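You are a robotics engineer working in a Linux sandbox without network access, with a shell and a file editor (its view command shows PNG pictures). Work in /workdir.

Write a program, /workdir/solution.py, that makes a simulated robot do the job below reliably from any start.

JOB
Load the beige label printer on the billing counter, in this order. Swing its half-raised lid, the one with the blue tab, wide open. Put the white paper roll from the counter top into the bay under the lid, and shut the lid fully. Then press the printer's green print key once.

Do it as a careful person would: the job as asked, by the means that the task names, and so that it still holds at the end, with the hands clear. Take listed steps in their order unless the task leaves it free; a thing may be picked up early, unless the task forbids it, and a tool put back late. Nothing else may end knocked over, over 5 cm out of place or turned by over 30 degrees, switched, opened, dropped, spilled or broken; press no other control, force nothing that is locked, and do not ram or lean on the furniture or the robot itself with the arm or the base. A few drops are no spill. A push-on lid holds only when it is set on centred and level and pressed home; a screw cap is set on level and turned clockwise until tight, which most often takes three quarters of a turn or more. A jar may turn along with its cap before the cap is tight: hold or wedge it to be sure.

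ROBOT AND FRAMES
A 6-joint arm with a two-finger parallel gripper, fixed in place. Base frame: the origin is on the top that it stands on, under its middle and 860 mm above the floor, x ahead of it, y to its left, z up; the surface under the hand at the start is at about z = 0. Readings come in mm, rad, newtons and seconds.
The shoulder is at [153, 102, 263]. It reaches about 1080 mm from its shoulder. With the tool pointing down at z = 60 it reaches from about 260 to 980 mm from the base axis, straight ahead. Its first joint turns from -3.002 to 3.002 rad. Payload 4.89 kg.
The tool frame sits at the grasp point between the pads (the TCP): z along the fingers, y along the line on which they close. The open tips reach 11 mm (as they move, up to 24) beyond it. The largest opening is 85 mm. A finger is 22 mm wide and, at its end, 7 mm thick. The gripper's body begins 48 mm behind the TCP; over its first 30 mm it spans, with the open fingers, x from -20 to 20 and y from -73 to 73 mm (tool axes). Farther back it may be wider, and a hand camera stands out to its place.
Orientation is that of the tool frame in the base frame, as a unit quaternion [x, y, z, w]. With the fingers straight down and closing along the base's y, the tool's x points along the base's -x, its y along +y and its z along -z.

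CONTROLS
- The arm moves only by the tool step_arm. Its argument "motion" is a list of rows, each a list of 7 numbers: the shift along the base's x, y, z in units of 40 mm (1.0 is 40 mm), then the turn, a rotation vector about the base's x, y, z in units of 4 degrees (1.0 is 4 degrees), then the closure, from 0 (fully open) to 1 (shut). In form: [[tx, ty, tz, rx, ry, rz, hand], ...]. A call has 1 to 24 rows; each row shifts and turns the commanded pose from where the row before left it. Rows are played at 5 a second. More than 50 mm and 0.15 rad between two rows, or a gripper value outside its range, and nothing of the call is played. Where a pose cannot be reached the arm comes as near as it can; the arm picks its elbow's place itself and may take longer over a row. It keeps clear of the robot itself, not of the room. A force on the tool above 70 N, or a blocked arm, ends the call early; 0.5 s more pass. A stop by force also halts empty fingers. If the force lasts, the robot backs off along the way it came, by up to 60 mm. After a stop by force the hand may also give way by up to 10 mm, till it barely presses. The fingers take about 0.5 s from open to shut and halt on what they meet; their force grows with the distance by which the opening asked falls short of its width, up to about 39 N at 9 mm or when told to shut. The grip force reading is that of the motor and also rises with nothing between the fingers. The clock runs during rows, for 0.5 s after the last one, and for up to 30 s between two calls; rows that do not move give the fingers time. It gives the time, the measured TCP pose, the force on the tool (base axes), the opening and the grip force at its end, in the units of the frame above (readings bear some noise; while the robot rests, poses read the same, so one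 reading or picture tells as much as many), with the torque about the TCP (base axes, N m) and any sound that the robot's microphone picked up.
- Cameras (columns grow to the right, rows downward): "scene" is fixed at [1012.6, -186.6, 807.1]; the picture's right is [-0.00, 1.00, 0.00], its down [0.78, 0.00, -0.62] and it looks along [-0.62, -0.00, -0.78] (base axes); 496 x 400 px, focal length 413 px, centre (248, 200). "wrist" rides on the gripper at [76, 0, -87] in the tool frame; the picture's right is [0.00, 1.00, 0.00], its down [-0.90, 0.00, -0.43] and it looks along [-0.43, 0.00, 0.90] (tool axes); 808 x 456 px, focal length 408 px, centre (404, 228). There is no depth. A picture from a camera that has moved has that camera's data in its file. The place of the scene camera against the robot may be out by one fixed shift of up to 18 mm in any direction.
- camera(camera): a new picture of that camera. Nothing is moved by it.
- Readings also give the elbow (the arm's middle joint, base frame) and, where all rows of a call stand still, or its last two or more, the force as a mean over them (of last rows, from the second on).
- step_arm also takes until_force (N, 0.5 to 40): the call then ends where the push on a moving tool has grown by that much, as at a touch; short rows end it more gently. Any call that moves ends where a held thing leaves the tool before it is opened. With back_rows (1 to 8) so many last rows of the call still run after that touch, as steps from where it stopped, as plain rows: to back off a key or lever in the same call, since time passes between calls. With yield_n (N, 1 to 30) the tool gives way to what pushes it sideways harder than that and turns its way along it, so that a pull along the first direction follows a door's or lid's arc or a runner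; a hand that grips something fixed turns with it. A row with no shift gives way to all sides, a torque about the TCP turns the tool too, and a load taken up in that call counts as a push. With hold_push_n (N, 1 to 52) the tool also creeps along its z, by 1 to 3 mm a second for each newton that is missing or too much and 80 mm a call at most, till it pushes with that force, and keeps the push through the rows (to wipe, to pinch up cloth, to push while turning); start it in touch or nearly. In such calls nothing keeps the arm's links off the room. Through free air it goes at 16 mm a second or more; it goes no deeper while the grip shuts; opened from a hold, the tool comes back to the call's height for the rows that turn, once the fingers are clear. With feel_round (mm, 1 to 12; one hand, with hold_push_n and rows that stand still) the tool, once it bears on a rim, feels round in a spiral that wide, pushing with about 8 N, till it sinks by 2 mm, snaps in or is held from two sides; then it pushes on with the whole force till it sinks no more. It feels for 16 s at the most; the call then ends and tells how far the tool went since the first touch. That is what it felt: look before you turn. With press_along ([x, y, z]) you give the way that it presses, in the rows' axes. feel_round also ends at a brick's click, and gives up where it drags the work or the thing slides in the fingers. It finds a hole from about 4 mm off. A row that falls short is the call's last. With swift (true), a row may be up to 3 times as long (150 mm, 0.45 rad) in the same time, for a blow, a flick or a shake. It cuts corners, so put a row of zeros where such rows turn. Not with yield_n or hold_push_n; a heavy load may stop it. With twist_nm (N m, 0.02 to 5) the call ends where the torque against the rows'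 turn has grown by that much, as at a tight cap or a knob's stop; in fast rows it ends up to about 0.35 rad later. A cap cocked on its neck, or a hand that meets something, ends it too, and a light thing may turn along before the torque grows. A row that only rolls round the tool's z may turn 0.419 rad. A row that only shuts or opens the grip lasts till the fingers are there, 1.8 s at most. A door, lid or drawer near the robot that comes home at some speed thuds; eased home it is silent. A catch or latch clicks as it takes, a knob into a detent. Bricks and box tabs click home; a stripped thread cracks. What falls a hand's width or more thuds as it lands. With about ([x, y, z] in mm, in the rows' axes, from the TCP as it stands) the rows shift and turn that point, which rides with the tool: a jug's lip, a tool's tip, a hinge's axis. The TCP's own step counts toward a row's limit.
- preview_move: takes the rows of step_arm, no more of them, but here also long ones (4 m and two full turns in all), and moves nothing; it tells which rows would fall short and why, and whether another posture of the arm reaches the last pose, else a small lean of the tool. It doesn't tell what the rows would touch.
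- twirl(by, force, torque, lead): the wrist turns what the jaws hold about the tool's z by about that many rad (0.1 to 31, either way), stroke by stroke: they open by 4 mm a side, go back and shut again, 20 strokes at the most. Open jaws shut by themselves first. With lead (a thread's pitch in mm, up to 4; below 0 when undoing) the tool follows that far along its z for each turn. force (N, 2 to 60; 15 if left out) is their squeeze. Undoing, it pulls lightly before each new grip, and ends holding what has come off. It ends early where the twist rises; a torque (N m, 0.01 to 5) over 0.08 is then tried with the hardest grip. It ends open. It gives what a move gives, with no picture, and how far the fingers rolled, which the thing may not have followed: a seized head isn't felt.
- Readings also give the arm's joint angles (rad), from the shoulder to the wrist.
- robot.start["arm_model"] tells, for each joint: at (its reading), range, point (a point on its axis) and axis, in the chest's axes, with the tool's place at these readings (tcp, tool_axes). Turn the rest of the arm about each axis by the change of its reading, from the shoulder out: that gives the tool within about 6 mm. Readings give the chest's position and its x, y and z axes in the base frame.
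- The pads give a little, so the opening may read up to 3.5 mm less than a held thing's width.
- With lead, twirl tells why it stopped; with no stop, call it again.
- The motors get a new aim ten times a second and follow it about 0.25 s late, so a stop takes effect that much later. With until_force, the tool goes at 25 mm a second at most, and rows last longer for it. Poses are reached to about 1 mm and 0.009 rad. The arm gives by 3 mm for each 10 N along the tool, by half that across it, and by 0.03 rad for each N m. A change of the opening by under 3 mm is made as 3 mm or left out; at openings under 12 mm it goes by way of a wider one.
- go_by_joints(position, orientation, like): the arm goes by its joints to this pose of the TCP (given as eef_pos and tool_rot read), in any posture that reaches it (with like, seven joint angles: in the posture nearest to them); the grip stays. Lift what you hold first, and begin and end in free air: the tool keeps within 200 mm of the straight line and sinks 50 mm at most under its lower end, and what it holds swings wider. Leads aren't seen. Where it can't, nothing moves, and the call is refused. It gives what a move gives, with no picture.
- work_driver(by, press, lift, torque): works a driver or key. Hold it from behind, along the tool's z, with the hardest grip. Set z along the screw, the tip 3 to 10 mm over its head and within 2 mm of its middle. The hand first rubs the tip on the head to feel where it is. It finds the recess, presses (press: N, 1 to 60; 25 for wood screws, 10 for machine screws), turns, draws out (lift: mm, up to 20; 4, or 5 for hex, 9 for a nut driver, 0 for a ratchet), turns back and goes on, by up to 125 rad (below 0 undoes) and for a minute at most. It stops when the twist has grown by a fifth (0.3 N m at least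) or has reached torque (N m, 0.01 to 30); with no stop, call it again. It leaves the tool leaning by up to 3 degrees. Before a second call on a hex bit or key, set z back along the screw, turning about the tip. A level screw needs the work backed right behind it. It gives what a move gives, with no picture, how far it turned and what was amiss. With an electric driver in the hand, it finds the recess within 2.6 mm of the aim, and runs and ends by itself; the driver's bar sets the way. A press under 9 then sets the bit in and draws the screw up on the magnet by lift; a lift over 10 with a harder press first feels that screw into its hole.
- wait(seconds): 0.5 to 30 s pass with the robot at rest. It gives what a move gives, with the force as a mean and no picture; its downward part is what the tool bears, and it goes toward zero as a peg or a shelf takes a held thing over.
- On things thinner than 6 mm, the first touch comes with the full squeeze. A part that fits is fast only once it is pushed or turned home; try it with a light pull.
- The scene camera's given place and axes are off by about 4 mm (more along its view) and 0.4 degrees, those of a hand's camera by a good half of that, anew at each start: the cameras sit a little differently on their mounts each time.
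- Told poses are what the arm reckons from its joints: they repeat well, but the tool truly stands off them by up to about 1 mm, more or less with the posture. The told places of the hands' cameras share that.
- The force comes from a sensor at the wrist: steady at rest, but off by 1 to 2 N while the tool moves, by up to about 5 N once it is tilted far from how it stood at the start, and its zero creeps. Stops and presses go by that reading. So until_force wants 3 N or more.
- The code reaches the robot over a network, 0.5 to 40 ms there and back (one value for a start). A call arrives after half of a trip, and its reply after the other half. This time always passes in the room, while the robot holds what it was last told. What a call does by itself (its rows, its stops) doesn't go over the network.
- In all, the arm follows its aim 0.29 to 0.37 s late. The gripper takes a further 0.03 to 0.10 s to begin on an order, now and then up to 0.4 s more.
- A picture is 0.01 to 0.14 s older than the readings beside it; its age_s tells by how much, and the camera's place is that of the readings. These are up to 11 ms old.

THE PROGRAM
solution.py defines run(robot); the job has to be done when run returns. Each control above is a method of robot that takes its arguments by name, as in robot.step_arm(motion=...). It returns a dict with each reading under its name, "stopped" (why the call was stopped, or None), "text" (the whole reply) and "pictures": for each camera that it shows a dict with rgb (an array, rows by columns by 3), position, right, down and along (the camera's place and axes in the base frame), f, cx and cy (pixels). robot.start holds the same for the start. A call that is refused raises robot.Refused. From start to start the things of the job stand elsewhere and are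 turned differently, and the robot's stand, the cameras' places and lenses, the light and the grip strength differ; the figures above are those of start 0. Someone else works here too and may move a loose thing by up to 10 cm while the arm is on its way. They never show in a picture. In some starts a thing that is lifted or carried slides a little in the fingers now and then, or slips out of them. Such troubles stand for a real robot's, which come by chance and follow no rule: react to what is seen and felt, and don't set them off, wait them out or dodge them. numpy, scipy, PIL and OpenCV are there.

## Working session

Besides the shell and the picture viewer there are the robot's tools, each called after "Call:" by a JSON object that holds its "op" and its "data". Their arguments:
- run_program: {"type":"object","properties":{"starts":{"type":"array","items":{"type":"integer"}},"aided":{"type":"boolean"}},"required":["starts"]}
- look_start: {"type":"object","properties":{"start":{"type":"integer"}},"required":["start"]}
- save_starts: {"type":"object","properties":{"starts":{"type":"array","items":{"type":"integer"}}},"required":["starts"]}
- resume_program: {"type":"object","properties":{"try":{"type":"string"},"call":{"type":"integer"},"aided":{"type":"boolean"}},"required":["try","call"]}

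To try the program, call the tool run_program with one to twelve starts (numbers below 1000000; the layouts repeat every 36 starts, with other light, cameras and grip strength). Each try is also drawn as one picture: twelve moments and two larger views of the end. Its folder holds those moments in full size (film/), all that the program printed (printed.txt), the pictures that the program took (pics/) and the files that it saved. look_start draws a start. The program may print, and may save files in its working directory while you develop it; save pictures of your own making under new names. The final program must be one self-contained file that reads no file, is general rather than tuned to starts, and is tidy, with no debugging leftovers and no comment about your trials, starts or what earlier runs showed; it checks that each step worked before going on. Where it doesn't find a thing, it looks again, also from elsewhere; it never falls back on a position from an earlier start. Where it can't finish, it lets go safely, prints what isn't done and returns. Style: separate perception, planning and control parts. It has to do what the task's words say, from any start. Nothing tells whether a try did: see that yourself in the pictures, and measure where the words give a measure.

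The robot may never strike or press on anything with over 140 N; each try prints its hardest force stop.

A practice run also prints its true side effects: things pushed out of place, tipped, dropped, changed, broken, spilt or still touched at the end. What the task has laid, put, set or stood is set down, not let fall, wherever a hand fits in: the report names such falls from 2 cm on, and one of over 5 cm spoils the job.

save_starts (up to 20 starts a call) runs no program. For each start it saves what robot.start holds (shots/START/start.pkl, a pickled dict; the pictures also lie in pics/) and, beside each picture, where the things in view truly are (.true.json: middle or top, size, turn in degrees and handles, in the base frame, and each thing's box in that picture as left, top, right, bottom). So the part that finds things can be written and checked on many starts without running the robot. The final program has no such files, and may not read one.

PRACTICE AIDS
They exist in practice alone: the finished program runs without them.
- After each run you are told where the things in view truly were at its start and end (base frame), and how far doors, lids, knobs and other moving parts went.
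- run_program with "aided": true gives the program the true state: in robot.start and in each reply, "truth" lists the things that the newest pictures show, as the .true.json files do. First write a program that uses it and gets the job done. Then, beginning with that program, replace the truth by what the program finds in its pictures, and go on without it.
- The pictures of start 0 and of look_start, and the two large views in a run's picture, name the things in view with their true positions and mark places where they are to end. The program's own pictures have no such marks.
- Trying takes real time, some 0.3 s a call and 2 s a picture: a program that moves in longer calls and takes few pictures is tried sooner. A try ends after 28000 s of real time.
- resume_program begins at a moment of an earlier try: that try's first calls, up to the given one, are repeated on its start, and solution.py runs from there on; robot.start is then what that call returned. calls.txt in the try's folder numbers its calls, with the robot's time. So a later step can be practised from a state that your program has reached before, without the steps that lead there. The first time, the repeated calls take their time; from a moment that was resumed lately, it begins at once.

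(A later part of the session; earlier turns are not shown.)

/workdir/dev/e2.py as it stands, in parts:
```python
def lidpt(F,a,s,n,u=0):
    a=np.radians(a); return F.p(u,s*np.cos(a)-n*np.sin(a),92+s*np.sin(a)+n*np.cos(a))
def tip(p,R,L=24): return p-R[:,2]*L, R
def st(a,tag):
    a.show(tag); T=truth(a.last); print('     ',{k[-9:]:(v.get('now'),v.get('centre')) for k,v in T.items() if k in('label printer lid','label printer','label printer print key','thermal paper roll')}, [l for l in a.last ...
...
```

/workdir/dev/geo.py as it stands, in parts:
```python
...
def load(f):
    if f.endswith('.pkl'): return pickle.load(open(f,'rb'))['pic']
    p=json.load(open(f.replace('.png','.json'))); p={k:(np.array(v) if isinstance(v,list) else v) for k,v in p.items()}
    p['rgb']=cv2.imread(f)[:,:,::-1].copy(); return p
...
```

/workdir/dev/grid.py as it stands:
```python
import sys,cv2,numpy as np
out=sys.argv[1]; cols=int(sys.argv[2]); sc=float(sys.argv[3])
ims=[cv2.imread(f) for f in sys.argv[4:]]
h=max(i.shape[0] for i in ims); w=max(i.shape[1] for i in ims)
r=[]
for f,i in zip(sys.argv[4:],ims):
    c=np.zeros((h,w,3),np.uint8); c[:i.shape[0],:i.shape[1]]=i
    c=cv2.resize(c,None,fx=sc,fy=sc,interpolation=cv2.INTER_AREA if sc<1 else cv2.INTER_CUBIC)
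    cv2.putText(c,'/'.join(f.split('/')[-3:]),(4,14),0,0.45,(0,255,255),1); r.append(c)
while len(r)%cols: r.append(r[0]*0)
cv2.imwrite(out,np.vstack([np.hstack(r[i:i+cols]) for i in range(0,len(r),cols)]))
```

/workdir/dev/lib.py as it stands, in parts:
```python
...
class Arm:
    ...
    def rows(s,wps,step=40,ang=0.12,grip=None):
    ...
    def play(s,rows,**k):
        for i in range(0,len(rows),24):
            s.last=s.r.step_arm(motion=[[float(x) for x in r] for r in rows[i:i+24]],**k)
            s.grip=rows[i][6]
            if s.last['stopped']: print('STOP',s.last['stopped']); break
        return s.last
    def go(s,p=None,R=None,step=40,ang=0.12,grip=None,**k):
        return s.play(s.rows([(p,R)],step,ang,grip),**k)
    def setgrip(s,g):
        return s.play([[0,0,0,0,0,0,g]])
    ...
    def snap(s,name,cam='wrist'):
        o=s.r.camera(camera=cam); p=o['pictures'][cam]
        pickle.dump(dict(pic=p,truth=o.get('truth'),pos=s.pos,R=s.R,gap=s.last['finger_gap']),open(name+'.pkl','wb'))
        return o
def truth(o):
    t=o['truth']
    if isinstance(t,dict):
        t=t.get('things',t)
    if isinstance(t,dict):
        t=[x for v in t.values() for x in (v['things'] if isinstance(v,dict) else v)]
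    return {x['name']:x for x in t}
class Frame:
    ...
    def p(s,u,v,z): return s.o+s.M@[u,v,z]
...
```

```bash
cd /workdir; cat > dev/short.py <<'E'
import sys,re
t=open(sys.argv[1]).read()
t=t.replace('\n      {',' {'); t=re.sub(r"\[0\.\d+, 0\.\d+, -?0\.\d+, -?0\.\d+\] F",'F',t); t=re.sub(r"T \[[^\]]*\] ",'',t)
t=t.replace("'inter lid': ",'L').replace("'aper roll': (None, ",'R').replace("'print key': ",'K').replace("'l printer': (None, ",'P').replace('None','').replace('.0,',',').replace('.0]',']')
t=re.sub(r"([LK])\((-?[\d.]+), \[[^\]]*\]\)",r"\1\2",t)
print(t)
E
python3 dev/short.py runs/004_start0/printed.txt
```

```text
pre 6.7 [469, -243.8, 164.6] F [2.5, -0.4, 0.2] gap 0.0 31.1   {L30, R[753, -99, 29]), K-0, P[469, -263, 43])} []
in 9.3 [468.4, -285.1, 139.9] F [2.5, -0.1, 0.1] gap 0.0 31.6   {L30, R[753, -99, 29]), K-0, P[469, -263, 43])} []
open30 10.5 [469.3, -291.6, 150.2] F [2.5, 0.3, -0.7] gap 0.0 29.5   {L31.7, R[753, -99, 29]), K-0, P[469, -263, 43])} []
open35 11.6 [468.6, -295.4, 160.5] F [2.4, 0.2, -0.8] gap 0.0 30.8   {L36.2, R[753, -99, 29]), K-0, P[469, -263, 43])} []
open45 13.2 [469.4, -309.2, 178.7] F [2.2, 0.3, -0.4] gap 0.0 31.1   {L46.1, R[753, -99, 29]), K-0, P[469, -263, 43])} []
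open60 15.3 [468.3, -332.1, 202.3] F [1.8, 0.3, -1.2] gap 0.0 31.5   {L60.3, R[753, -99, 29]), K-0, P[469, -263, 43])} []
open75 17.4 [469, -362.6, 219.4] F [1.1, 0.6, -0.2] gap 0.0 28.5   {L75.8, R[753, -99, 29]), K-0, P[469, -263, 43])} []
open90 19.4 [469.6, -393.8, 226.8] F [0.6, 0.4, 0.1] gap 0.0 28.7   {L90.1, R[753, -99, 29]), K-0, P[469, -263, 43])} []
open96 20.7 [468.5, -407.7, 229.4] F [0.6, 0.6, -0.1] gap 0.0 29.1   {L96.2, R[753, -99, 29]), K-0, P[469, -263, 43])} []
open100 21.8 [469.3, -416, 228.2] F [0.1, 3.1, 0.8] gap 0.0 28.9   {L100, R[753, -99, 29]), K-0, P[469, -263, 43])} []
open104 22.9 [468.9, -424.6, 229.7] F [-0.7, 7.1, 3.5] gap 0.0 29.0   {L100, R[753, -99, 29]), K-0, P[469, -266, 46])} []
off 23.8 [468.9, -401.2, 238.1] F [0.2, -0.1, -0.3] gap 0.0 31.0   {L99.9, R[753, -99, 29]), K-0, P[469, -265, 43])} []
look 25.3 [468.5, -303.7, 330.6] F [-0.1, -0.5, -0.1] gap 85.1 0.0   {L99.9, R[753, -99, 29]), K-0, P[469, -265, 43])} []
down 31.8 [752.9, -99.2, 50.2] F [0.1, 0.1, 0.5] gap 85.1 0.1   {L99.9, R[753, -99, 29]), K-0, P[469, -265, 43])} []
grip 33.5 [752.9, -99.2, 50.6] F [0.1, 0.1, 2.9] gap 55.4 38.4   {L99.9, R[753, -99, 29]), K-0, P[469, -265, 43])} ['mean force: [-0.35, 0.03, 2.5]']
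lift 35.4 [752.5, -99.2, 69.6] F [0.1, 0.1, -1.6] gap 55.4 38.4  
STOP stopped in row 3: the held thing left the tool; the commanded pose is now the measured one
over 39.5 [469.1, -348.4, 165.8] F [0.1, -0.1, -0.1] gap 0.0 31.3   {L99.9, R[764, -104, 29]), K-0, P[469, -265, 43])} []
set 44.8 [469.7, -347.8, 49.1] F [0.1, -0.2, 0] gap 0.0 31.1   {L99.9, R[764, -104, 29]), K-0, P[469, -265, 43])} []
rel 46.1 [469.6, -348.1, 49.1] F [-0.9, -2, 0] gap 66.3 0.1   {L100, R[764, -104, 29]), K-0, P[470, -264, 43])} ['mean force: [-0.28, -1.12, -0.07]']
up 51.6 [468.5, -347.5, 170] F [0.3, -0.4, -0.5] gap 66.3 0.0   {L100, R[764, -104, 29]), K-0, P[470, -264, 43])} []
look 53.7 [468.8, -303.7, 330.6] F [-0.2, 0, -0.4] gap 59.7 0.0   {L100, R[764, -104, 29]), K-0, P[470, -264, 43])} []
behind 58.2 [468.6, -469.6, 217.4] F [0.2, -0.1, 0.5] gap 59.7 0.1   {L100, R[764, -104, 29]), K-0, P[470, -264, 43])} []
close100 59.8 [469, -447.5, 216.7] F [-0.2, -1.2, 0.1] gap 59.7 0.6   {L97.9, R[764, -104, 29]), K-0, P[470, -264, 43])} []
close90 61.2 [469, -428.3, 219.1] F [-0.1, -0.6, -0.2] gap 59.7 0.0   {L89, R[764, -104, 29]), K-0, P[470, -264, 43])} []
close75 63.0 [468.5, -401.3, 216.8] F [0.1, -0.5, -0.3] gap 59.7 0.0   {L74.7, R[764, -104, 29]), K-0, P[470, -264, 43])} []
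close60 64.9 [469.2, -374.3, 206.3] F [0.2, -0.9, 0] gap 59.7 0.0   {L59.5, R[764, -104, 29]), K-0, P[470, -264, 43])} []
close45 66.7 [469.2, -351.7, 190.3] F [0.2, -0.7, 0.4] gap 59.7 0.0   {L44.6, R[764, -104, 29]), K-0, P[470, -264, 43])} []
close30 68.6 [469.5, -333.4, 167.7] F [-0.2, -0.4, 0.6] gap 59.7 0.1   {L29.3, R[764, -104, 29]), K-0, P[470, -264, 43])} []
close20 70.0 [468.9, -324.9, 152.5] F [0.3, -0.7, 0.5] gap 59.7 0.1   {L20.1, R[764, -104, 29]), K-0, P[470, -264, 43])} []
close10 71.5 [469, -319.2, 133.5] F [-0.5, -0.6, 0.4] gap 59.7 0.1   {L9.7, R[764, -104, 29]), K-0, P[470, -264, 43])} []
close5 72.6 [469.1, -318.1, 124] F [0.6, -0.7, 0.5] gap 59.7 0.0   {L4.6, R[764, -104, 29]), K-0, P[470, -264, 43])} []
close2 73.5 [468.8, -317, 118.4] F [-0.3, -0.2, 0.5] gap 59.7 0.2   {L1.8, R[764, -104, 29]), K-0, P[470, -264, 43])} []
close0 74.5 [468.7, -316.9, 115.4] F [0.1, -0.4, 0.5] gap 59.7 0.1   {L0.1, R[764, -104, 29]), K-0, P[470, -264, 43])} ['heard: thud']
close-3 75.4 [469, -317, 114.5] F [-2.1, 2.2, 13.2] gap 60.4 4.0   {L-0, R[764, -104, 29]), K-0, P[470, -264, 43])} []
STOP stopped in row 2: the force on the tool changed by as much as was asked; the commanded pose now lies on the row's line, as far along as the tool got
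close-6 76.6 [469.8, -317.2, 115.8] F [0.9, 0.5, 4.6] gap 56.1 0.9 stopped in row 2: the force on the tool changed by as much as was asked; the commanded pose now lies on the row's line, as far along as the tool got  {L-0, R[764, -104, 29]), K-0, P[470, -264, 43])} ["stopped in row 2: the force on the tool changed by as much as was asked; the commanded pose now lies on the row's line, as far along as the tool got"]
off 78.4 [468.7, -317.2, 153.8] F [-0.3, -0.4, -0.3] gap 59.7 0.0   {L-0, R[764, -104, 29]), K-0, P[470, -264, 43])} []
look 80.0 [469.8, -263.5, 330.2] F [0.3, -0.3, -0.1] gap 0.0 28.4   {L-0, R[764, -104, 29]), K-0, P[470, -264, 43])} []
STOP stopped in row 10: the force on the tool changed by as much as was asked; the commanded pose now lies on the row's line, as far along as the tool got
touch 84.5 [499, -230.4, 109.1] F [0.4, -0.3, 1] gap 0.0 28.8 stopped in row 10: the force on the tool changed by as much as was asked; the commanded pose now lies on the row's line, as far along as the tool got  {L-0, R[764, -104, 29]), K-0, P[470, -264, 43])} ["stopped in row 10: the force on the tool changed by as much as was asked; the commanded pose now lies on the row's line, as far along as the tool got"]
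w 85.5 [499, -230.4, 109.1] F [0.4, -0.5, 0.5] gap 0.0 28.7  
hover 86.4 [499, -230.6, 110.9] F [0.8, -0.3, 0] gap 0.0 28.6   {L-0, R[764, -104, 29]), K-0, P[470, -264, 43])} []
k0 87.2 [498.9, -231.6, 110.8] F [0.2, -0.1, 0.2] gap 0.0 28.9   {L-0, R[764, -104, 29]), K-0, P[470, -264, 43])} []
k1 88.1 [499, -232.6, 110.9] F [0.2, 0.2, 0.2] gap 0.0 29.0   {L-0, R[764, -104, 29]), K-0, P[470, -264, 43])} []
k2 89.0 [499, -233.7, 110.9] F [-0.2, 0.1, 0.3] gap 0.0 28.1   {L-0, R[764, -104, 29]), K-0, P[470, -264, 43])} []
k3 89.9 [499.1, -234.6, 110.8] F [-0.1, 0.1, 0.2] gap 0.0 28.4   {L-0, R[764, -104, 29]), K-0, P[470, -264, 43])} []
k4 90.8 [499, -235.5, 110.8] F [0, 0.1, 0.2] gap 0.0 28.8   {L-0, R[764, -104, 29]), K-0, P[470, -264, 43])} []
k5 91.7 [499, -236.9, 110.7] F [-0.1, 0.2, 0.1] gap 0.0 28.1   {L-0, R[764, -104, 29]), K-0, P[470, -264, 43])} []
k6 92.5 [499, -237.8, 110.6] F [0.2, 0.1, 0.1] gap 0.0 28.7   {L-0, R[764, -104, 29]), K-0, P[470, -264, 43])} []
k7 93.4 [499, -238.4, 110.8] F [0.3, 1.1, 0.3] gap 0.0 29.1   {L-0, R[764, -104, 29]), K0.4, P[470, -264, 43])} []
k8 94.3 [499, -239.3, 110.7] F [0.4, 1.4, 0.3] gap 0.0 29.0   {L-0, R[764, -104, 29]), K1.2, P[470, -264, 43])} []
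k9 95.2 [499, -239.9, 110.3] F [0.3, 2, 0.2] gap 0.0 28.8   {L-0, R[764, -104, 29]), K1.9, P[470, -264, 43])} ['heard: click']
k10 96.1 [499.2, -240.9, 110.5] F [0.3, 2.2, 0.2] gap 0.0 29.0   {L-0, R[764, -104, 29]), K2.9, P[470, -264, 43])} []
k11 97.0 [499.4, -242.5, 114.4] F [-5.2, 1.3, 19.4] gap 0.0 28.5   {L0, R[764, -104, 29]), K0.6, P[470, -265, 43])} ['heard: click, click, click']
k12 97.8 [499.2, -244.3, 116.6] F [-2.8, 1.8, 13] gap 0.0 28.8   {L-0, R[764, -104, 29]), K2.1, P[470, -265, 43])} ['heard: click']
k13 98.7 [499.3, -245, 116.4] F [-3.4, 2.4, 15.2] gap 0.0 29.1   {L-0, R[764, -104, 29]), K2.9, P[470, -265, 43])} []
back 99.6 [499.6, -232.4, 110.2] F [0.2, -0.4, 0.6] gap 0.0 28.5   {L-0, R[764, -104, 29]), K-0, P[470, -264, 43])} []
end 101.5 [468.2, -213.2, 330.7] F [0.1, -0.3, -0.1] gap 85.1 0.0   {L-0, R[764, -104, 29]), K-0, P[470, -264, 43])} []
end 105.0 [468.3, -213.4, 330.6] F [0, -0.4, 0] gap 85.1 0.1   {L-0, R[764, -104, 29]), K-0, P[470, -264, 43])} ['mean force: [0.18, -0.41, -0.15]']
```

View /workdir/runs/004_start0/film.png

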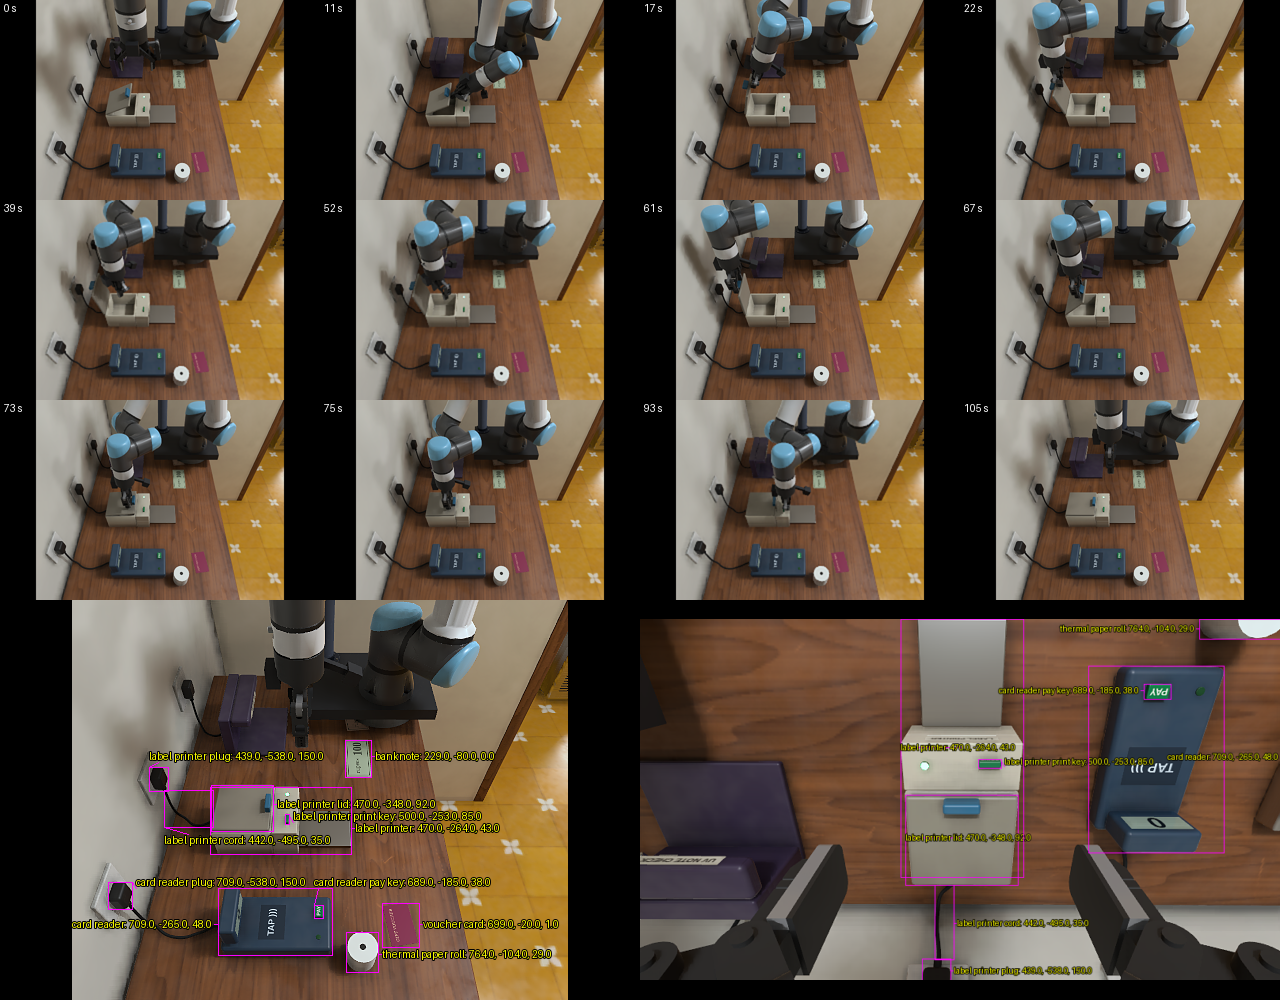

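```bash
cd /workdir; cat > dev/pk.py <<'E'
import sys,pickle,cv2
d=sys.argv[1]
for n in sys.argv[2:]:
    cv2.imwrite(f'/tmp/{n}.png',pickle.load(open(f'{d}/{n}.pkl','rb'))['pic']['rgb'][:,:,::-1])
E
python3 dev/pk.py runs/004_start0 open roll grip held over behind shut prekey; cd /tmp; python3 /workdir/dev/grid.py /workdir/dev/g.png 2 0.9 open.png roll.png grip.png held.png over.png behind.png shut.png prekey.png; sed -n 25,40p /workdir/runs/004_start0/calls.txt;  sed -n 70,82p /workdir/runs/004_start0/calls.txt
```

```text
25 25.3 s camera
26 28.2 s step_arm
27 28.2 s camera
28 29.5 s step_arm
29 31.8 s step_arm
30 33.5 s step_arm
31 33.5 s camera
32 34.4 s step_arm
33 35.4 s wait
34 36.7 s step_arm
35 36.7 s camera
36 39.5 s step_arm
37 39.5 s camera
38 44.8 s step_arm
39 44.8 s camera
40 46.1 s step_arm
70 75.4 s step_arm
71 75.4 s camera
72 76.6 s step_arm
73 76.6 s camera
74 78.4 s step_arm
75 80.0 s step_arm
76 80.1 s camera
77 82.0 s step_arm
78 82.0 s camera
79 84.5 s step_arm
80 85.5 s wait
81 86.4 s step_arm
82 87.2 s step_arm
```

View /workdir/dev/g.png

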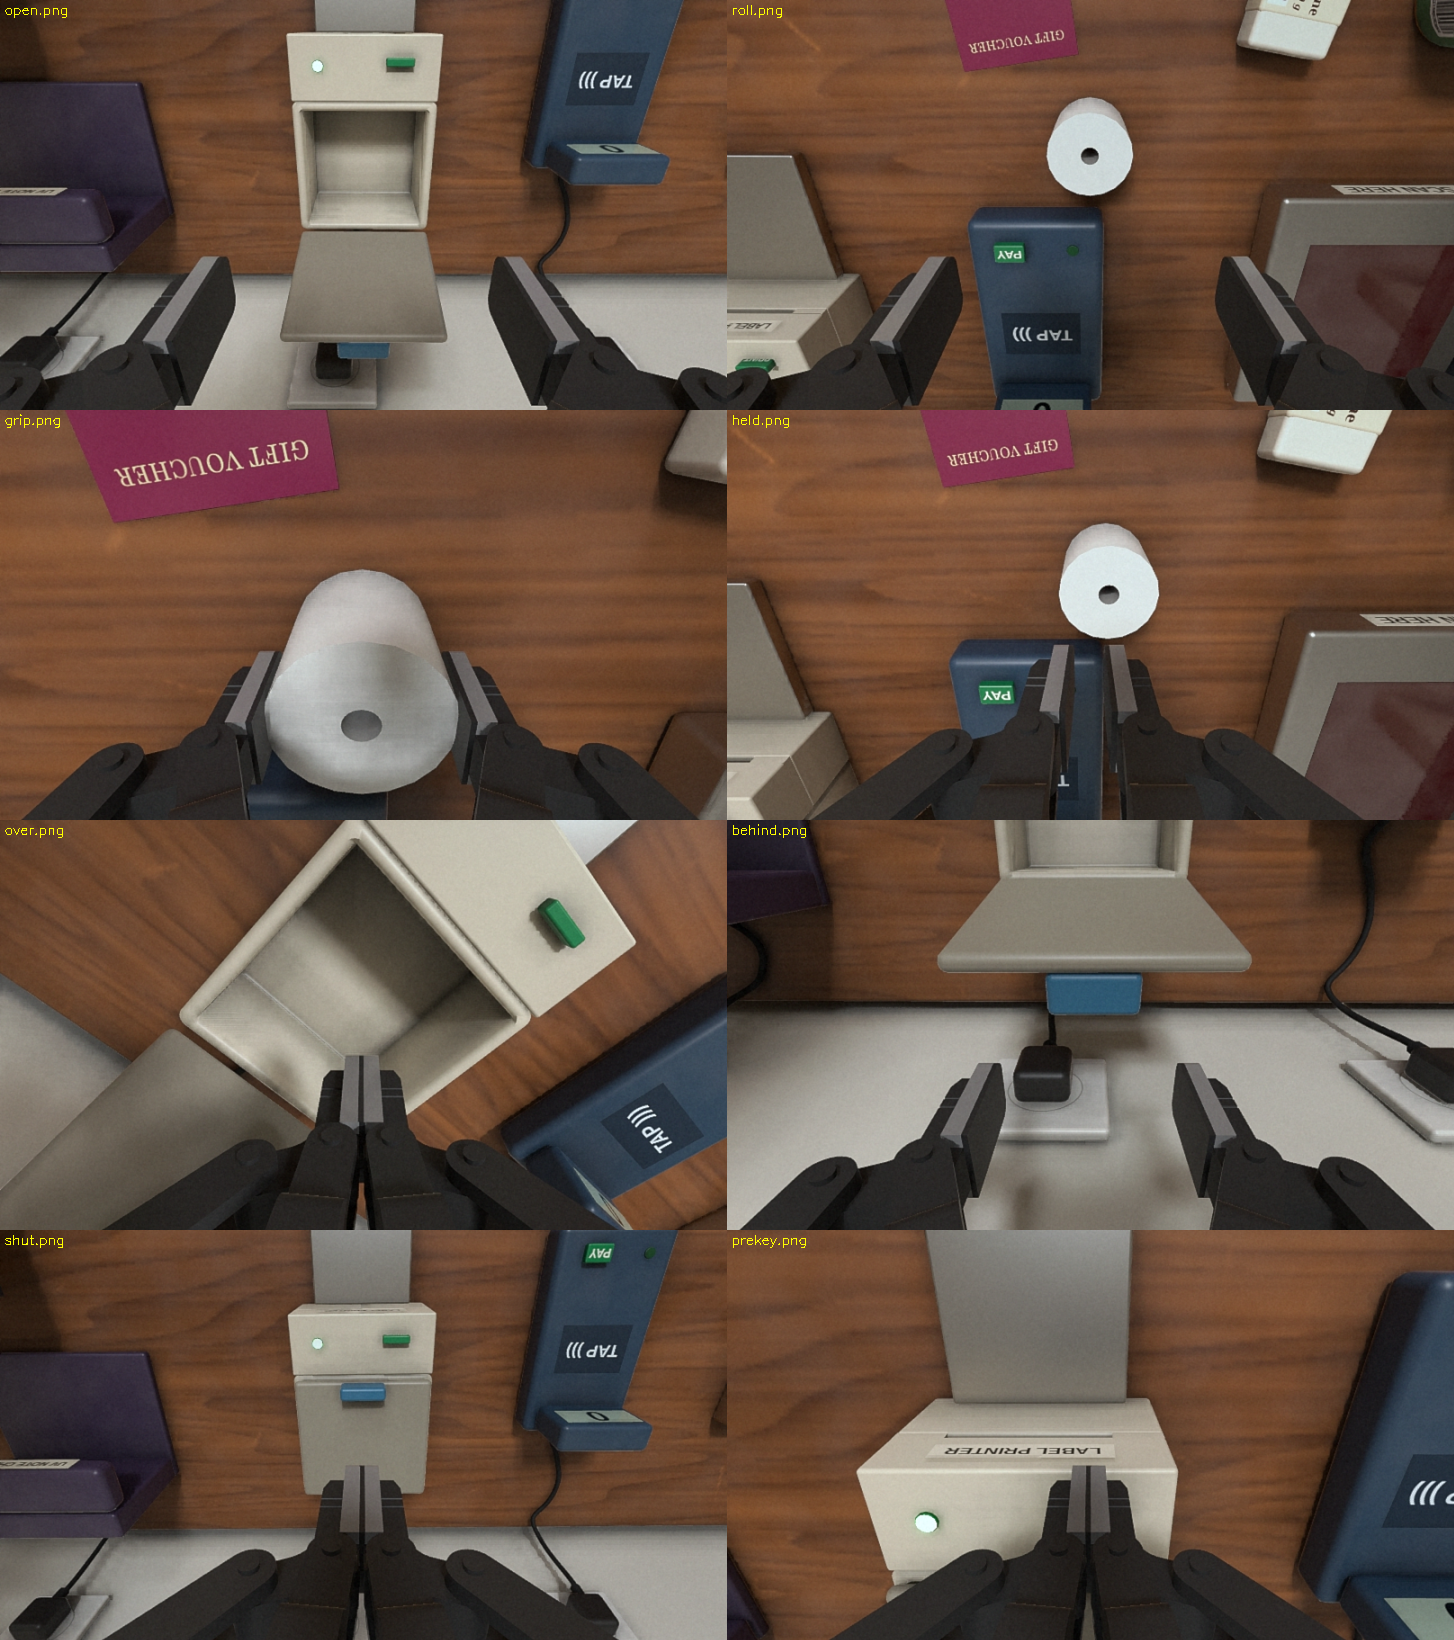

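```bash
cd /workdir; python3 - <<'E'
s=open('dev/e2.py').read()
head=s[:s.index('def run')]
open('dev/ehead.py','w').write(head)
E
cat > dev/e3.py <<'E'
def run(robot):
    a=Arm(robot); a.last=robot.wait(seconds=0.5); F=Frame({'label printer lid':dict(pivot=[469,-415.5,92],axis=[1,0,0])})
    for k in range(4):
        o=a.snap(f'roll{k}'); roll=np.array(truth(o)['thermal paper roll']['centre'])
        a.go(roll*[1,1,0]+Z*90,F.R(0,0),grip=0)
        a.go(roll*[1,1,0]+Z*48,until_force=5); st(a,'down')
        a.setgrip(1); st(a,'grip')
        a.go(a.pos+Z*115,step=15); st(a,'lift')
        if a.last['stopped']: a.setgrip(0); continue
        a.go(F.p(0,66,165),F.R(45,0),step=25); st(a,'over'); a.snap('over')
        break
    a.go(F.p(0,66,50),until_force=4); st(a,'set'); a.snap('set')
    a.setgrip(0.25); st(a,'rel')
    a.go(F.p(0,66,170),until_force=5); st(a,'up')
    a.go(F.p(0,110,330),F.R(0,0),grip=0.3); a.snap('loaded'); st(a,'look')
    R=F.R(0,0)
    a.go(*tip(F.p(0,-55,250),R,19))
    a.go(*tip(F.p(0,-55,198),R,19),until_force=5); st(a,'behind')
    a.play(a.rows([tip(lidpt(F,g,108,4)-F.v*11,R,19) for g in (100,90,80,70,60,50,40,30,20,10,4)],step=12),until_force=8); st(a,'c4')
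    a.go(*tip(lidpt(F,-4,108,4)-F.v*11,R,19),step=1,until_force=6); st(a,'c0')
    a.go(a.pos+Z*40); st(a,'off')
    R=F.R(90,0)
    a.go(*tip(F.p(30,180,140),R),grip=1); a.snap('prekey')
    a.go(*tip(F.p(30,180,92),R));
    a.go(*tip(F.p(30,180,78),R),step=2,until_force=4); st(a,'touch')
    a.go(a.pos+Z*1.5); st(a,'hover')
    a.go(a.pos-F.v*3)
    for i in range(22):
        a.go(a.pos-F.v*0.5); st(a,f'k{i}')
        if np.linalg.norm(a.last['wrist_force'])>10: break
    a.go(a.pos+F.v*12); st(a,'back')
    a.go(F.p(0,200,330),F.R(0,0),grip=0); a.snap('end'); st(a,'end')
    a.last=robot.wait(seconds=3); a.snap('end2'); st(a,'end')
E
cat dev/lib.py dev/ehead.py dev/e3.py > solution.py
```

```text
(no output)
```

Call:
{"op": "resume_program", "data": {"try": "runs/004_start0", "call": 26, "aided": true}}

```text
start 0: the program ran to its end; ended at 124 s after 64 calls; force stops 0; side effects: none; picture: runs/005_start0/film.png
truly, at the start (base frame, mm): label printer lid middle [469.0, -356.0, 126.0], turned to 30.0 degrees (shut 0.0, open 100.0); thermal paper roll middle [753.0, -99.0, 29.0], turned -162.0 degrees; label printer roll bay top [469.0, -350.0, 8.0], turned 180.0 degrees; label printer print key middle [499.0, -252.0, 85.0], slid to -0.0 (shut 0.0, open 3.0); label printer middle [469.0, -263.0, 43.0], turned 180.0 degrees; label printer plug middle [439.0, -538.0, 150.0], turned 180.0 degrees; card reader pay key middle [689.0, -185.0, 38.0], slid to -0.0 (shut 0.0, open 3.0); card reader middle [709.0, -265.0, 48.0], turned 180.0 degrees; card reader plug middle [709.0, -538.0, 150.0], turned 180.0 degrees; label printer cord middle [441.0, -494.0, 35.0]; card reader cord middle [713.0, -478.0, 30.0]
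truly, at the end (base frame, mm): label printer lid middle [468.0, -354.0, 92.0], turned to -0.0 degrees (shut 0.0, open 100.0); label printer print key middle [500.0, -259.0, 85.0], slid to -0.0 (shut 0.0, open 3.0); label printer middle [469.0, -270.0, 43.0], turned 179.0 degrees; label printer plug middle [439.0, -538.0, 150.0], turned 180.0 degrees; card reader pay key middle [689.0, -185.0, 38.0], slid to -0.0 (shut 0.0, open 3.0); card reader middle [709.0, -265.0, 48.0], turned 180.0 degrees; label printer cord middle [440.0, -498.0, 35.0]; banknote middle [229.0, -80.0, 0.0], its own corners [[299.0, -48.0, 0.0], [159.0, -48.0, 0.0], [159.0, -112.0, 0.0], [299.0, -112.0, 0.0]], 100% lying open; card reader plug middle [709.0, -538.0, 150.0], turned 180.0 degrees; voucher card middle [699.0, -20.0, 1.0], turned -172.0 degrees
truly, parts that move: label printer lid turns from 0 (shut) to 100 (open) degrees: 30 at the start, -0 to 100 on the way, -0 at the end; label printer print key slides from 0 (shut) to 3 (open) mm: -0 at the start, -0 to 3 on the way, -0 at the end; card reader pay key slides from 0 (shut) to 3 (open) mm: -0 at the start, -0 to -0 on the way, -0 at the end
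8.9, -246.6, 110.7] [0.003, 1.0, 0.004, 0.003] F [0.7, 4.1, 1.3] T [0.07, 0.07, -0.04] gap 0.0 31.0 None None
      {'inter lid': (-0.0, [468.0, -352.0, 92.0]), 'aper roll': (None, [469.0, -352.0, 37.0]), 'print key': (3.0, [500.0, -260.0, 85.0]), 'l printer': (None, [469.0, -268.0, 43.0])} []
k18 113.7 [498.8, -248.6, 111.3] [0.003, 1.0, 0.003, 0.003] F [0.1, 0.9, 2.2] T [0.01, 0.07, -0.04] gap 0.0 31.4 None None
      {'inter lid': (-0.0, [468.0, -352.0, 92.0]), 'aper roll': (None, [469.0, -352.0, 37.0]), 'print key': (0.1, [500.0, -258.0, 85.0]), 'l printer': (None, [469.0, -268.0, 43.0])} []
k19 114.6 [498.8, -248.5, 111.3] [0.003, 1.0, 0.002, 0.003] F [0.1, -0.2, 2.2] T [0.02, 0.09, -0.01] gap 0.0 31.5 None None
      {'inter lid': (-0.0, [468.0, -352.0, 92.0]), 'aper roll': (None, [469.0, -352.0, 37.0]), 'print key': (-0.0, [500.0, -258.0, 85.0]), 'l printer': (None, [469.0, -268.0, 43.0])} []
k20 115.4 [499.0, -249.1, 111.2] [0.003, 1.0, 0.002, 0.003] F [0.1, 0.9, 3.7] T [0.05, 0.1, 0.0] gap 0.0 31.4 None None
      {'inter lid': (-0.0, [468.0, -352.0, 92.0]), 'aper roll': (None, [469.0, -352.0, 37.0]), 'print key': (0.7, [500.0, -259.0, 85.0]), 'l printer': (None, [469.0, -268.0, 43.0])} []
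k21 116.3 [499.0, -249.1, 111.2] [0.003, 1.0, 0.002, 0.003] F [0.3, 1.1, 3.5] T [0.03, 0.1, -0.03] gap 0.0 31.7 None None
      {'inter lid': (-0.0, [468.0, -352.0, 92.0]), 'aper roll': (None, [469.0, -352.0, 37.0]), 'print key': (0.7, [500.0, -259.0, 85.0]), 'l printer': (None, [469.0, -268.0, 43.0])} []
back 117.2 [498.6, -237.9, 110.2] [0.003, 1.0, 0.002, 0.003] F [0.5, -0.6, 0.1] T [0.1, 0.06, 0.0] gap 0.0 31.1 None None
      {'inter lid': (-0.0, [468.0, -352.0, 92.0]), 'aper roll': (None, [469.0, -352.0, 37.0]), 'print key': (-0.0, [500.0, -258.0, 85.0]), 'l printer': (None, [469.0, -268.0, 43.0])} []
end 120.7 [470.0, -215.1, 330.1] [0.706, 0.708, 0.0, 0.001] F [0.4, 0.0, -0.2] T [0.01, 0.06, -0.01] gap 85.1 0.0 None None
      {'inter lid': (-0.0, [468.0, -354.0, 92.0]), 'aper roll': (None, [468.0, -354.0, 37.0]), 'print key': (-0.0, [500.0, -259.0, 85.0]), 'l printer': (None, [469.0, -270.0, 43.0])} ['heard: click']
end 124.2 [470.1, -215.1, 330.0] [0.705, 0.709, 0.0, 0.0] F [0.1, -0.2, -0.3] T [0.03, 0.01, -0.01] gap 85.1 0.0 None None
      {'inter lid': (-0.0, [468.0, -354.0, 92.0]), 'aper roll': (None, [468.0, -354.0, 37.0]), 'print key': (-0.0, [500.0, -259.0, 85.0]), 'l printer': (None, [469.0, -270.0, 43.0])} ['mean force: [0.31, -0.19, -0.45]']
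```

```bash
cd /workdir; python3 dev/short.py runs/005_start0/printed.txt | sed 's/stopped in row \([0-9]*\): the force on the tool changed[^{"]*/UF\1/g'; python3 dev/pk.py runs/005_start0 over set loaded end2; cd /tmp; python3 /workdir/dev/grid.py /workdir/dev/g.png 2 0.9 over.png set.png loaded.png end2.png; cat /workdir/runs/005_start0/calls.txt | tr '\n' ';'
```

```text
down 33.0 [753.7, -99.5, 48.7] F [-0.1, 0, 0.2] gap 85.1 0.0   {L99.9, R[753, -99, 29]), K-0, P[469, -265, 43])} []
grip 34.7 [753.7, -99.6, 49.2] F [-0.9, 0.3, 2.8] gap 55.4 39.0   {L99.9, R[754, -99, 29]), K-0, P[469, -265, 43])} ['mean force: [-0.89, 0.29, 2.13]']
STOP stopped in row 8: the held thing left the tool; the commanded pose is now the measured one
lift 36.7 [753.2, -99.3, 151.6] F [-0.4, -0.2, -0.5] gap 0.0 31.6 stopped in row 8: the held thing left the tool; the commanded pose is now the measured one  {L99.9, R[742, -100, 29]), K-0, P[469, -265, 43])} ['stopped in row 8: the held thing left the tool; the commanded pose is now the measured one']
down 41.7 [742.3, -100, 47.4] F [0, -0.4, 0.3] gap 85.1 0.2   {L99.9, R[742, -100, 29]), K-0, P[469, -265, 43])} []
grip 43.6 [742.3, -99.9, 47.6] F [0, -0.1, 0.3] gap 55.1 38.5   {L99.9, R[742, -100, 29]), K-0, P[469, -265, 43])} ['mean force: [-0.04, -0.06, 0.45]']
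STOP stopped in row 8: the held thing left the tool; the commanded pose is now the measured one
lift 46.1 [741.9, -99.7, 162.9] F [0.2, -0.2, -1] gap 0.0 18.1 stopped in row 8: the held thing left the tool; the commanded pose is now the measured one  {L99.9, R[720, -100, 29]), K-0, P[469, -265, 43])} ['stopped in row 8: the held thing left the tool; the commanded pose is now the measured one']
down 50.8 [720.2, -100.1, 47.8] F [0.1, -0.2, 0.4] gap 85.1 0.1   {L99.9, R[720, -100, 29]), K-0, P[469, -265, 43])} []
grip 52.6 [720, -100.1, 48] F [-0.3, -0.4, 0.2] gap 55.1 39.0   {L99.9, R[720, -100, 29]), K-0, P[469, -265, 43])} ['mean force: [-0.15, -0.24, 0.44]']
lift 54.9 [719.5, -100.1, 163.1] F [0.1, 0, -1.7] gap 55.1 39.3   {L99.9, R[719, -100, 144]), K-0, P[469, -265, 43])} []
over 58.5 [469.6, -348.9, 164.7] F [0.4, 0.2, -0.9] gap 54.8 39.4   {L99.9, R[470, -349, 143]), K-0, P[469, -265, 43])} []
STOP UF3
set 63.7 [469.3, -349.3, 61.2] F [0, -0.2, 0.9] gap 54.8 39.2 UF3{L99.9, R[469, -349, 37]), K-0, P[469, -265, 43])} ["UF3"]
rel 64.7 [469.3, -349.3, 61.1] F [0.2, -0.3, 0.1] gap 64.0 0.0   {L99.9, R[469, -349, 37]), K-0, P[469, -265, 43])} ['mean force: [0.09, -0.2, 0.26]']
up 69.7 [468.3, -349.7, 170.1] F [-0.1, -0.5, -0.4] gap 64.0 0.0   {L99.9, R[469, -349, 37]), K-0, P[469, -265, 43])} []
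look 71.8 [469.2, -305.1, 329.8] F [0, -0.3, -0.2] gap 60.1 0.0   {L99.9, R[469, -349, 37]), K-0, P[469, -265, 43])} []
behind 76.2 [469.1, -470.3, 217] F [0.4, -0.5, 0.7] gap 60.1 0.1   {L99.9, R[469, -349, 37]), K-0, P[469, -265, 43])} []
c4 85.0 [468.8, -318.8, 122.2] F [-0.3, 0.1, 0.4] gap 60.1 0.0   {L3.9, R[469, -349, 37]), K-0, P[469, -265, 43])} []
STOP UF12
c0 88.0 [468.7, -319, 114.7] F [0, -0.6, 1.4] gap 60.1 0.0 UF12{L-0, R[469, -349, 37]), K-0, P[469, -265, 43])} ["UF12"]
off 88.9 [469.1, -319.4, 154.4] F [0.2, -0.5, -0.3] gap 60.1 0.1   {L-0, R[469, -349, 37]), K-0, P[469, -265, 43])} []
STOP UF6
touch 95.2 [499.8, -235.7, 109] [0.003, 1, 0.002, 0.003] F [0.3, -0.4, 1.2] gap 0.0 31.4 UF6{L-0, R[469, -349, 37]), K-0, P[469, -265, 43])} ["UF6"]
hover 96.0 [498.8, -235.5, 109.9] [0.003, 1, 0.002, 0.003] F [0.3, -0.3, 0.2] gap 0.0 31.3   {L-0, R[469, -349, 37]), K-0, P[469, -265, 43])} []
k0 97.8 [498.6, -238.6, 110.1] [0.003, 1, 0.002, 0.003] F [0.1, -0.3, 0.2] gap 0.0 30.7   {L-0, R[469, -349, 37]), K-0, P[469, -265, 43])} []
k1 98.7 [498.9, -239.7, 109.8] [0.003, 1, 0.002, 0.003] F [0.5, -0.5, 0.1] gap 0.0 31.3   {L-0, R[469, -349, 37]), K-0, P[469, -265, 43])} []
k2 99.6 [498.8, -239.7, 109.8] [0.003, 1, 0.002, 0.003] F [0.3, -0.4, 0.1] gap 0.0 31.4   {L-0, R[469, -349, 37]), K-0, P[469, -265, 43])} []
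k3 100.5 [498.9, -240.2, 109.9] [0.003, 1, 0.003, 0.003] F [0.8, 0.9, 0.3] gap 0.0 31.4   {L-0, R[469, -349, 37]), K0.3, P[469, -265, 43])} []
k4 101.3 [498.9, -240.2, 109.9] [0.003, 1, 0.002, 0.003] F [0.7, 0.9, 0.4] gap 0.0 31.6   {L-0, R[469, -349, 37]), K0.3, P[469, -265, 43])} []
k5 102.2 [498.8, -241.3, 109.9] [0.003, 1, 0.003, 0.003] F [0, 1, 0.6] gap 0.0 31.3   {L-0, R[469, -349, 37]), K1.1, P[469, -265, 43])} []
k6 103.1 [498.8, -242, 110.1] [0.003, 1, 0.003, 0.003] F [0.2, 1.6, 0.3] gap 0.0 31.2   {L-0, R[469, -349, 37]), K1.8, P[469, -265, 43])} []
k7 104.0 [498.8, -242, 110.1] [0.003, 1, 0.003, 0.003] F [0.3, 1.6, 0.3] gap 0.0 30.8   {L-0, R[469, -349, 37]), K1.8, P[469, -265, 43])} []
k8 104.9 [498.8, -242.5, 110.1] [0.003, 1, 0.003, 0.003] F [0, 1.7, 0.3] gap 0.0 31.3   {L-0, R[469, -349, 37]), K2.4, P[469, -265, 43])} ['heard: click']
k9 105.7 [499, -243.1, 110.1] [0.003, 1, 0.003, 0.003] F [0.5, 2.3, 0.7] gap 0.0 31.8   {L-0, R[469, -349, 37]), K3, P[469, -265, 43])} []
k10 106.6 [499, -243.2, 110.1] [0.003, 1, 0.003, 0.003] F [0.6, 3.7, 1] gap 0.0 31.5   {L-0, R[469, -349, 37]), K3, P[469, -265, 43])} []
k11 107.5 [499, -243.3, 110.1] [0.003, 1, 0.004, 0.002] F [0.5, 3.8, 0.8] gap 0.0 31.6   {L-0, R[469, -349, 37]), K3, P[469, -265, 43])} []
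k12 108.4 [498.8, -244.3, 110.3] [0.003, 1, 0.003, 0.003] F [0.6, 3.4, 0.7] gap 0.0 30.7   {L-0, R[469, -350, 37]), K3, P[469, -266, 43])} []
k13 109.3 [498.8, -244.3, 110.3] [0.003, 1, 0.003, 0.003] F [0.5, 3.1, 0.8] gap 0.0 31.6   {L-0, R[469, -350, 37]), K3, P[469, -266, 43])} []
k14 110.2 [498.7, -245.2, 110.5] [0.003, 1, 0.004, 0.003] F [0.3, 3.9, 1.4] gap 0.0 31.2   {L-0, R[469, -351, 37]), K3, P[469, -267, 43])} []
k15 111.0 [498.7, -245.2, 110.5] [0.003, 1, 0.004, 0.003] F [0.4, 4.3, 1.4] gap 0.0 31.6   {L-0, R[469, -351, 37]), K3, P[469, -267, 43])} []
k16 111.9 [498.9, -246.6, 110.7] [0.003, 1, 0.004, 0.003] F [0.3, 4.1, 1.4] gap 0.0 31.3   {L-0, R[469, -352, 37]), K3, P[469, -268, 43])} []
k17 112.8 [498.9, -246.6, 110.7] [0.003, 1, 0.004, 0.003] F [0.7, 4.1, 1.3] gap 0.0 31.0   {L-0, R[469, -352, 37]), K3, P[469, -268, 43])} []
k18 113.7 [498.8, -248.6, 111.3] [0.003, 1, 0.003, 0.003] F [0.1, 0.9, 2.2] gap 0.0 31.4   {L-0, R[469, -352, 37]), K0.1, P[469, -268, 43])} []
k19 114.6 [498.8, -248.5, 111.3] [0.003, 1, 0.002, 0.003] F [0.1, -0.2, 2.2] gap 0.0 31.5   {L-0, R[469, -352, 37]), K-0, P[469, -268, 43])} []
k20 115.4 [499, -249.1, 111.2] [0.003, 1, 0.002, 0.003] F [0.1, 0.9, 3.7] gap 0.0 31.4   {L-0, R[469, -352, 37]), K0.7, P[469, -268, 43])} []
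k21 116.3 [499, -249.1, 111.2] [0.003, 1, 0.002, 0.003] F [0.3, 1.1, 3.5] gap 0.0 31.7   {L-0, R[469, -352, 37]), K0.7, P[469, -268, 43])} []
back 117.2 [498.6, -237.9, 110.2] [0.003, 1, 0.002, 0.003] F [0.5, -0.6, 0.1] gap 0.0 31.1   {L-0, R[469, -352, 37]), K-0, P[469, -268, 43])} []
end 120.7 [470, -215.1, 330.1] F [0.4, 0, -0.2] gap 85.1 0.0   {L-0, R[468, -354, 37]), K-0, P[469, -270, 43])} ['heard: click']
end 124.2 [470.1, -215.1, 330] F [0.1, -0.2, -0.3] gap 85.1 0.0   {L-0, R[468, -354, 37]), K-0, P[469, -270, 43])} ['mean force: [0.31, -0.19, -0.45]']

1 4.4 s step_arm;2 6.7 s step_arm;3 9.3 s step_arm;4 9.3 s camera;5 10.5 s step_arm;6 10.5 s camera;7 11.6 s step_arm;8 11.7 s camera;9 13.2 s step_arm;10 13.3 s camera;11 15.3 s step_arm;12 15.3 s camera;13 17.4 s step_arm;14 17.4 s camera;15 19.4 s step_arm;16 19.4 s camera;17 20.7 s step_arm;18 20.7 s camera;19 21.8 s step_arm;20 21.8 s camera;21 22.9 s step_arm;22 22.9 s camera;23 23.8 s step_arm;24 25.3 s step_arm;25 25.3 s camera;26 28.2 s step_arm;27 29.2 s wait;28 29.2 s camera;29 30.6 s step_arm;30 33.0 s step_arm;31 34.7 s step_arm;32 36.7 s step_arm;33 38.2 s step_arm;34 38.2 s camera;35 39.3 s step_arm;36 41.7 s step_arm;37 43.6 s step_arm;38 46.1 s step_arm;39 47.4 s step_arm;40 47.4 s camera;41 48.5 s step_arm;42 50.8 s step_arm;43 52.6 s step_arm;44 54.9 s step_arm;45 58.5 s step_arm;46 58.6 s camera;47 63.7 s step_arm;48 63.8 s camera;49 64.7 s step_arm;50 69.7 s step_arm;51 71.8 s step_arm;52 71.8 s camera;53 73.5 s step_arm;54 76.2 s step_arm;55 85.0 s step_arm;56 88.0 s step_arm;57 88.9 s step_arm;58 92.3 s step_arm;59 92.4 s camera;60 93.5 s step_arm;61 95.2 s step_arm;62 96.0 s step_arm;63 96.9 s step_arm;64 97.8 s step_arm;65 98.7 s step_arm;66 99.6 s step_arm;67 100.5 s step_arm;68 101.3 s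 step_arm;69 102.2 s step_arm;70 103.1 s step_arm;71 104.0 s step_arm;72 104.9 s step_arm;73 105.7 s step_arm;74 106.6 s step_arm;75 107.5 s step_arm;76 108.4 s step_arm;77 109.3 s step_arm;78 110.2 s step_arm;79 111.0 s step_arm;80 111.9 s step_arm;81 112.8 s step_arm;82 113.7 s step_arm;83 114.6 s step_arm;84 115.4 s step_arm;85 116.3 s step_arm;86 117.2 s step_arm;87 120.7 s step_arm;88 120.7 s camera;89 124.2 s wait;90 124.3 s camera;
```

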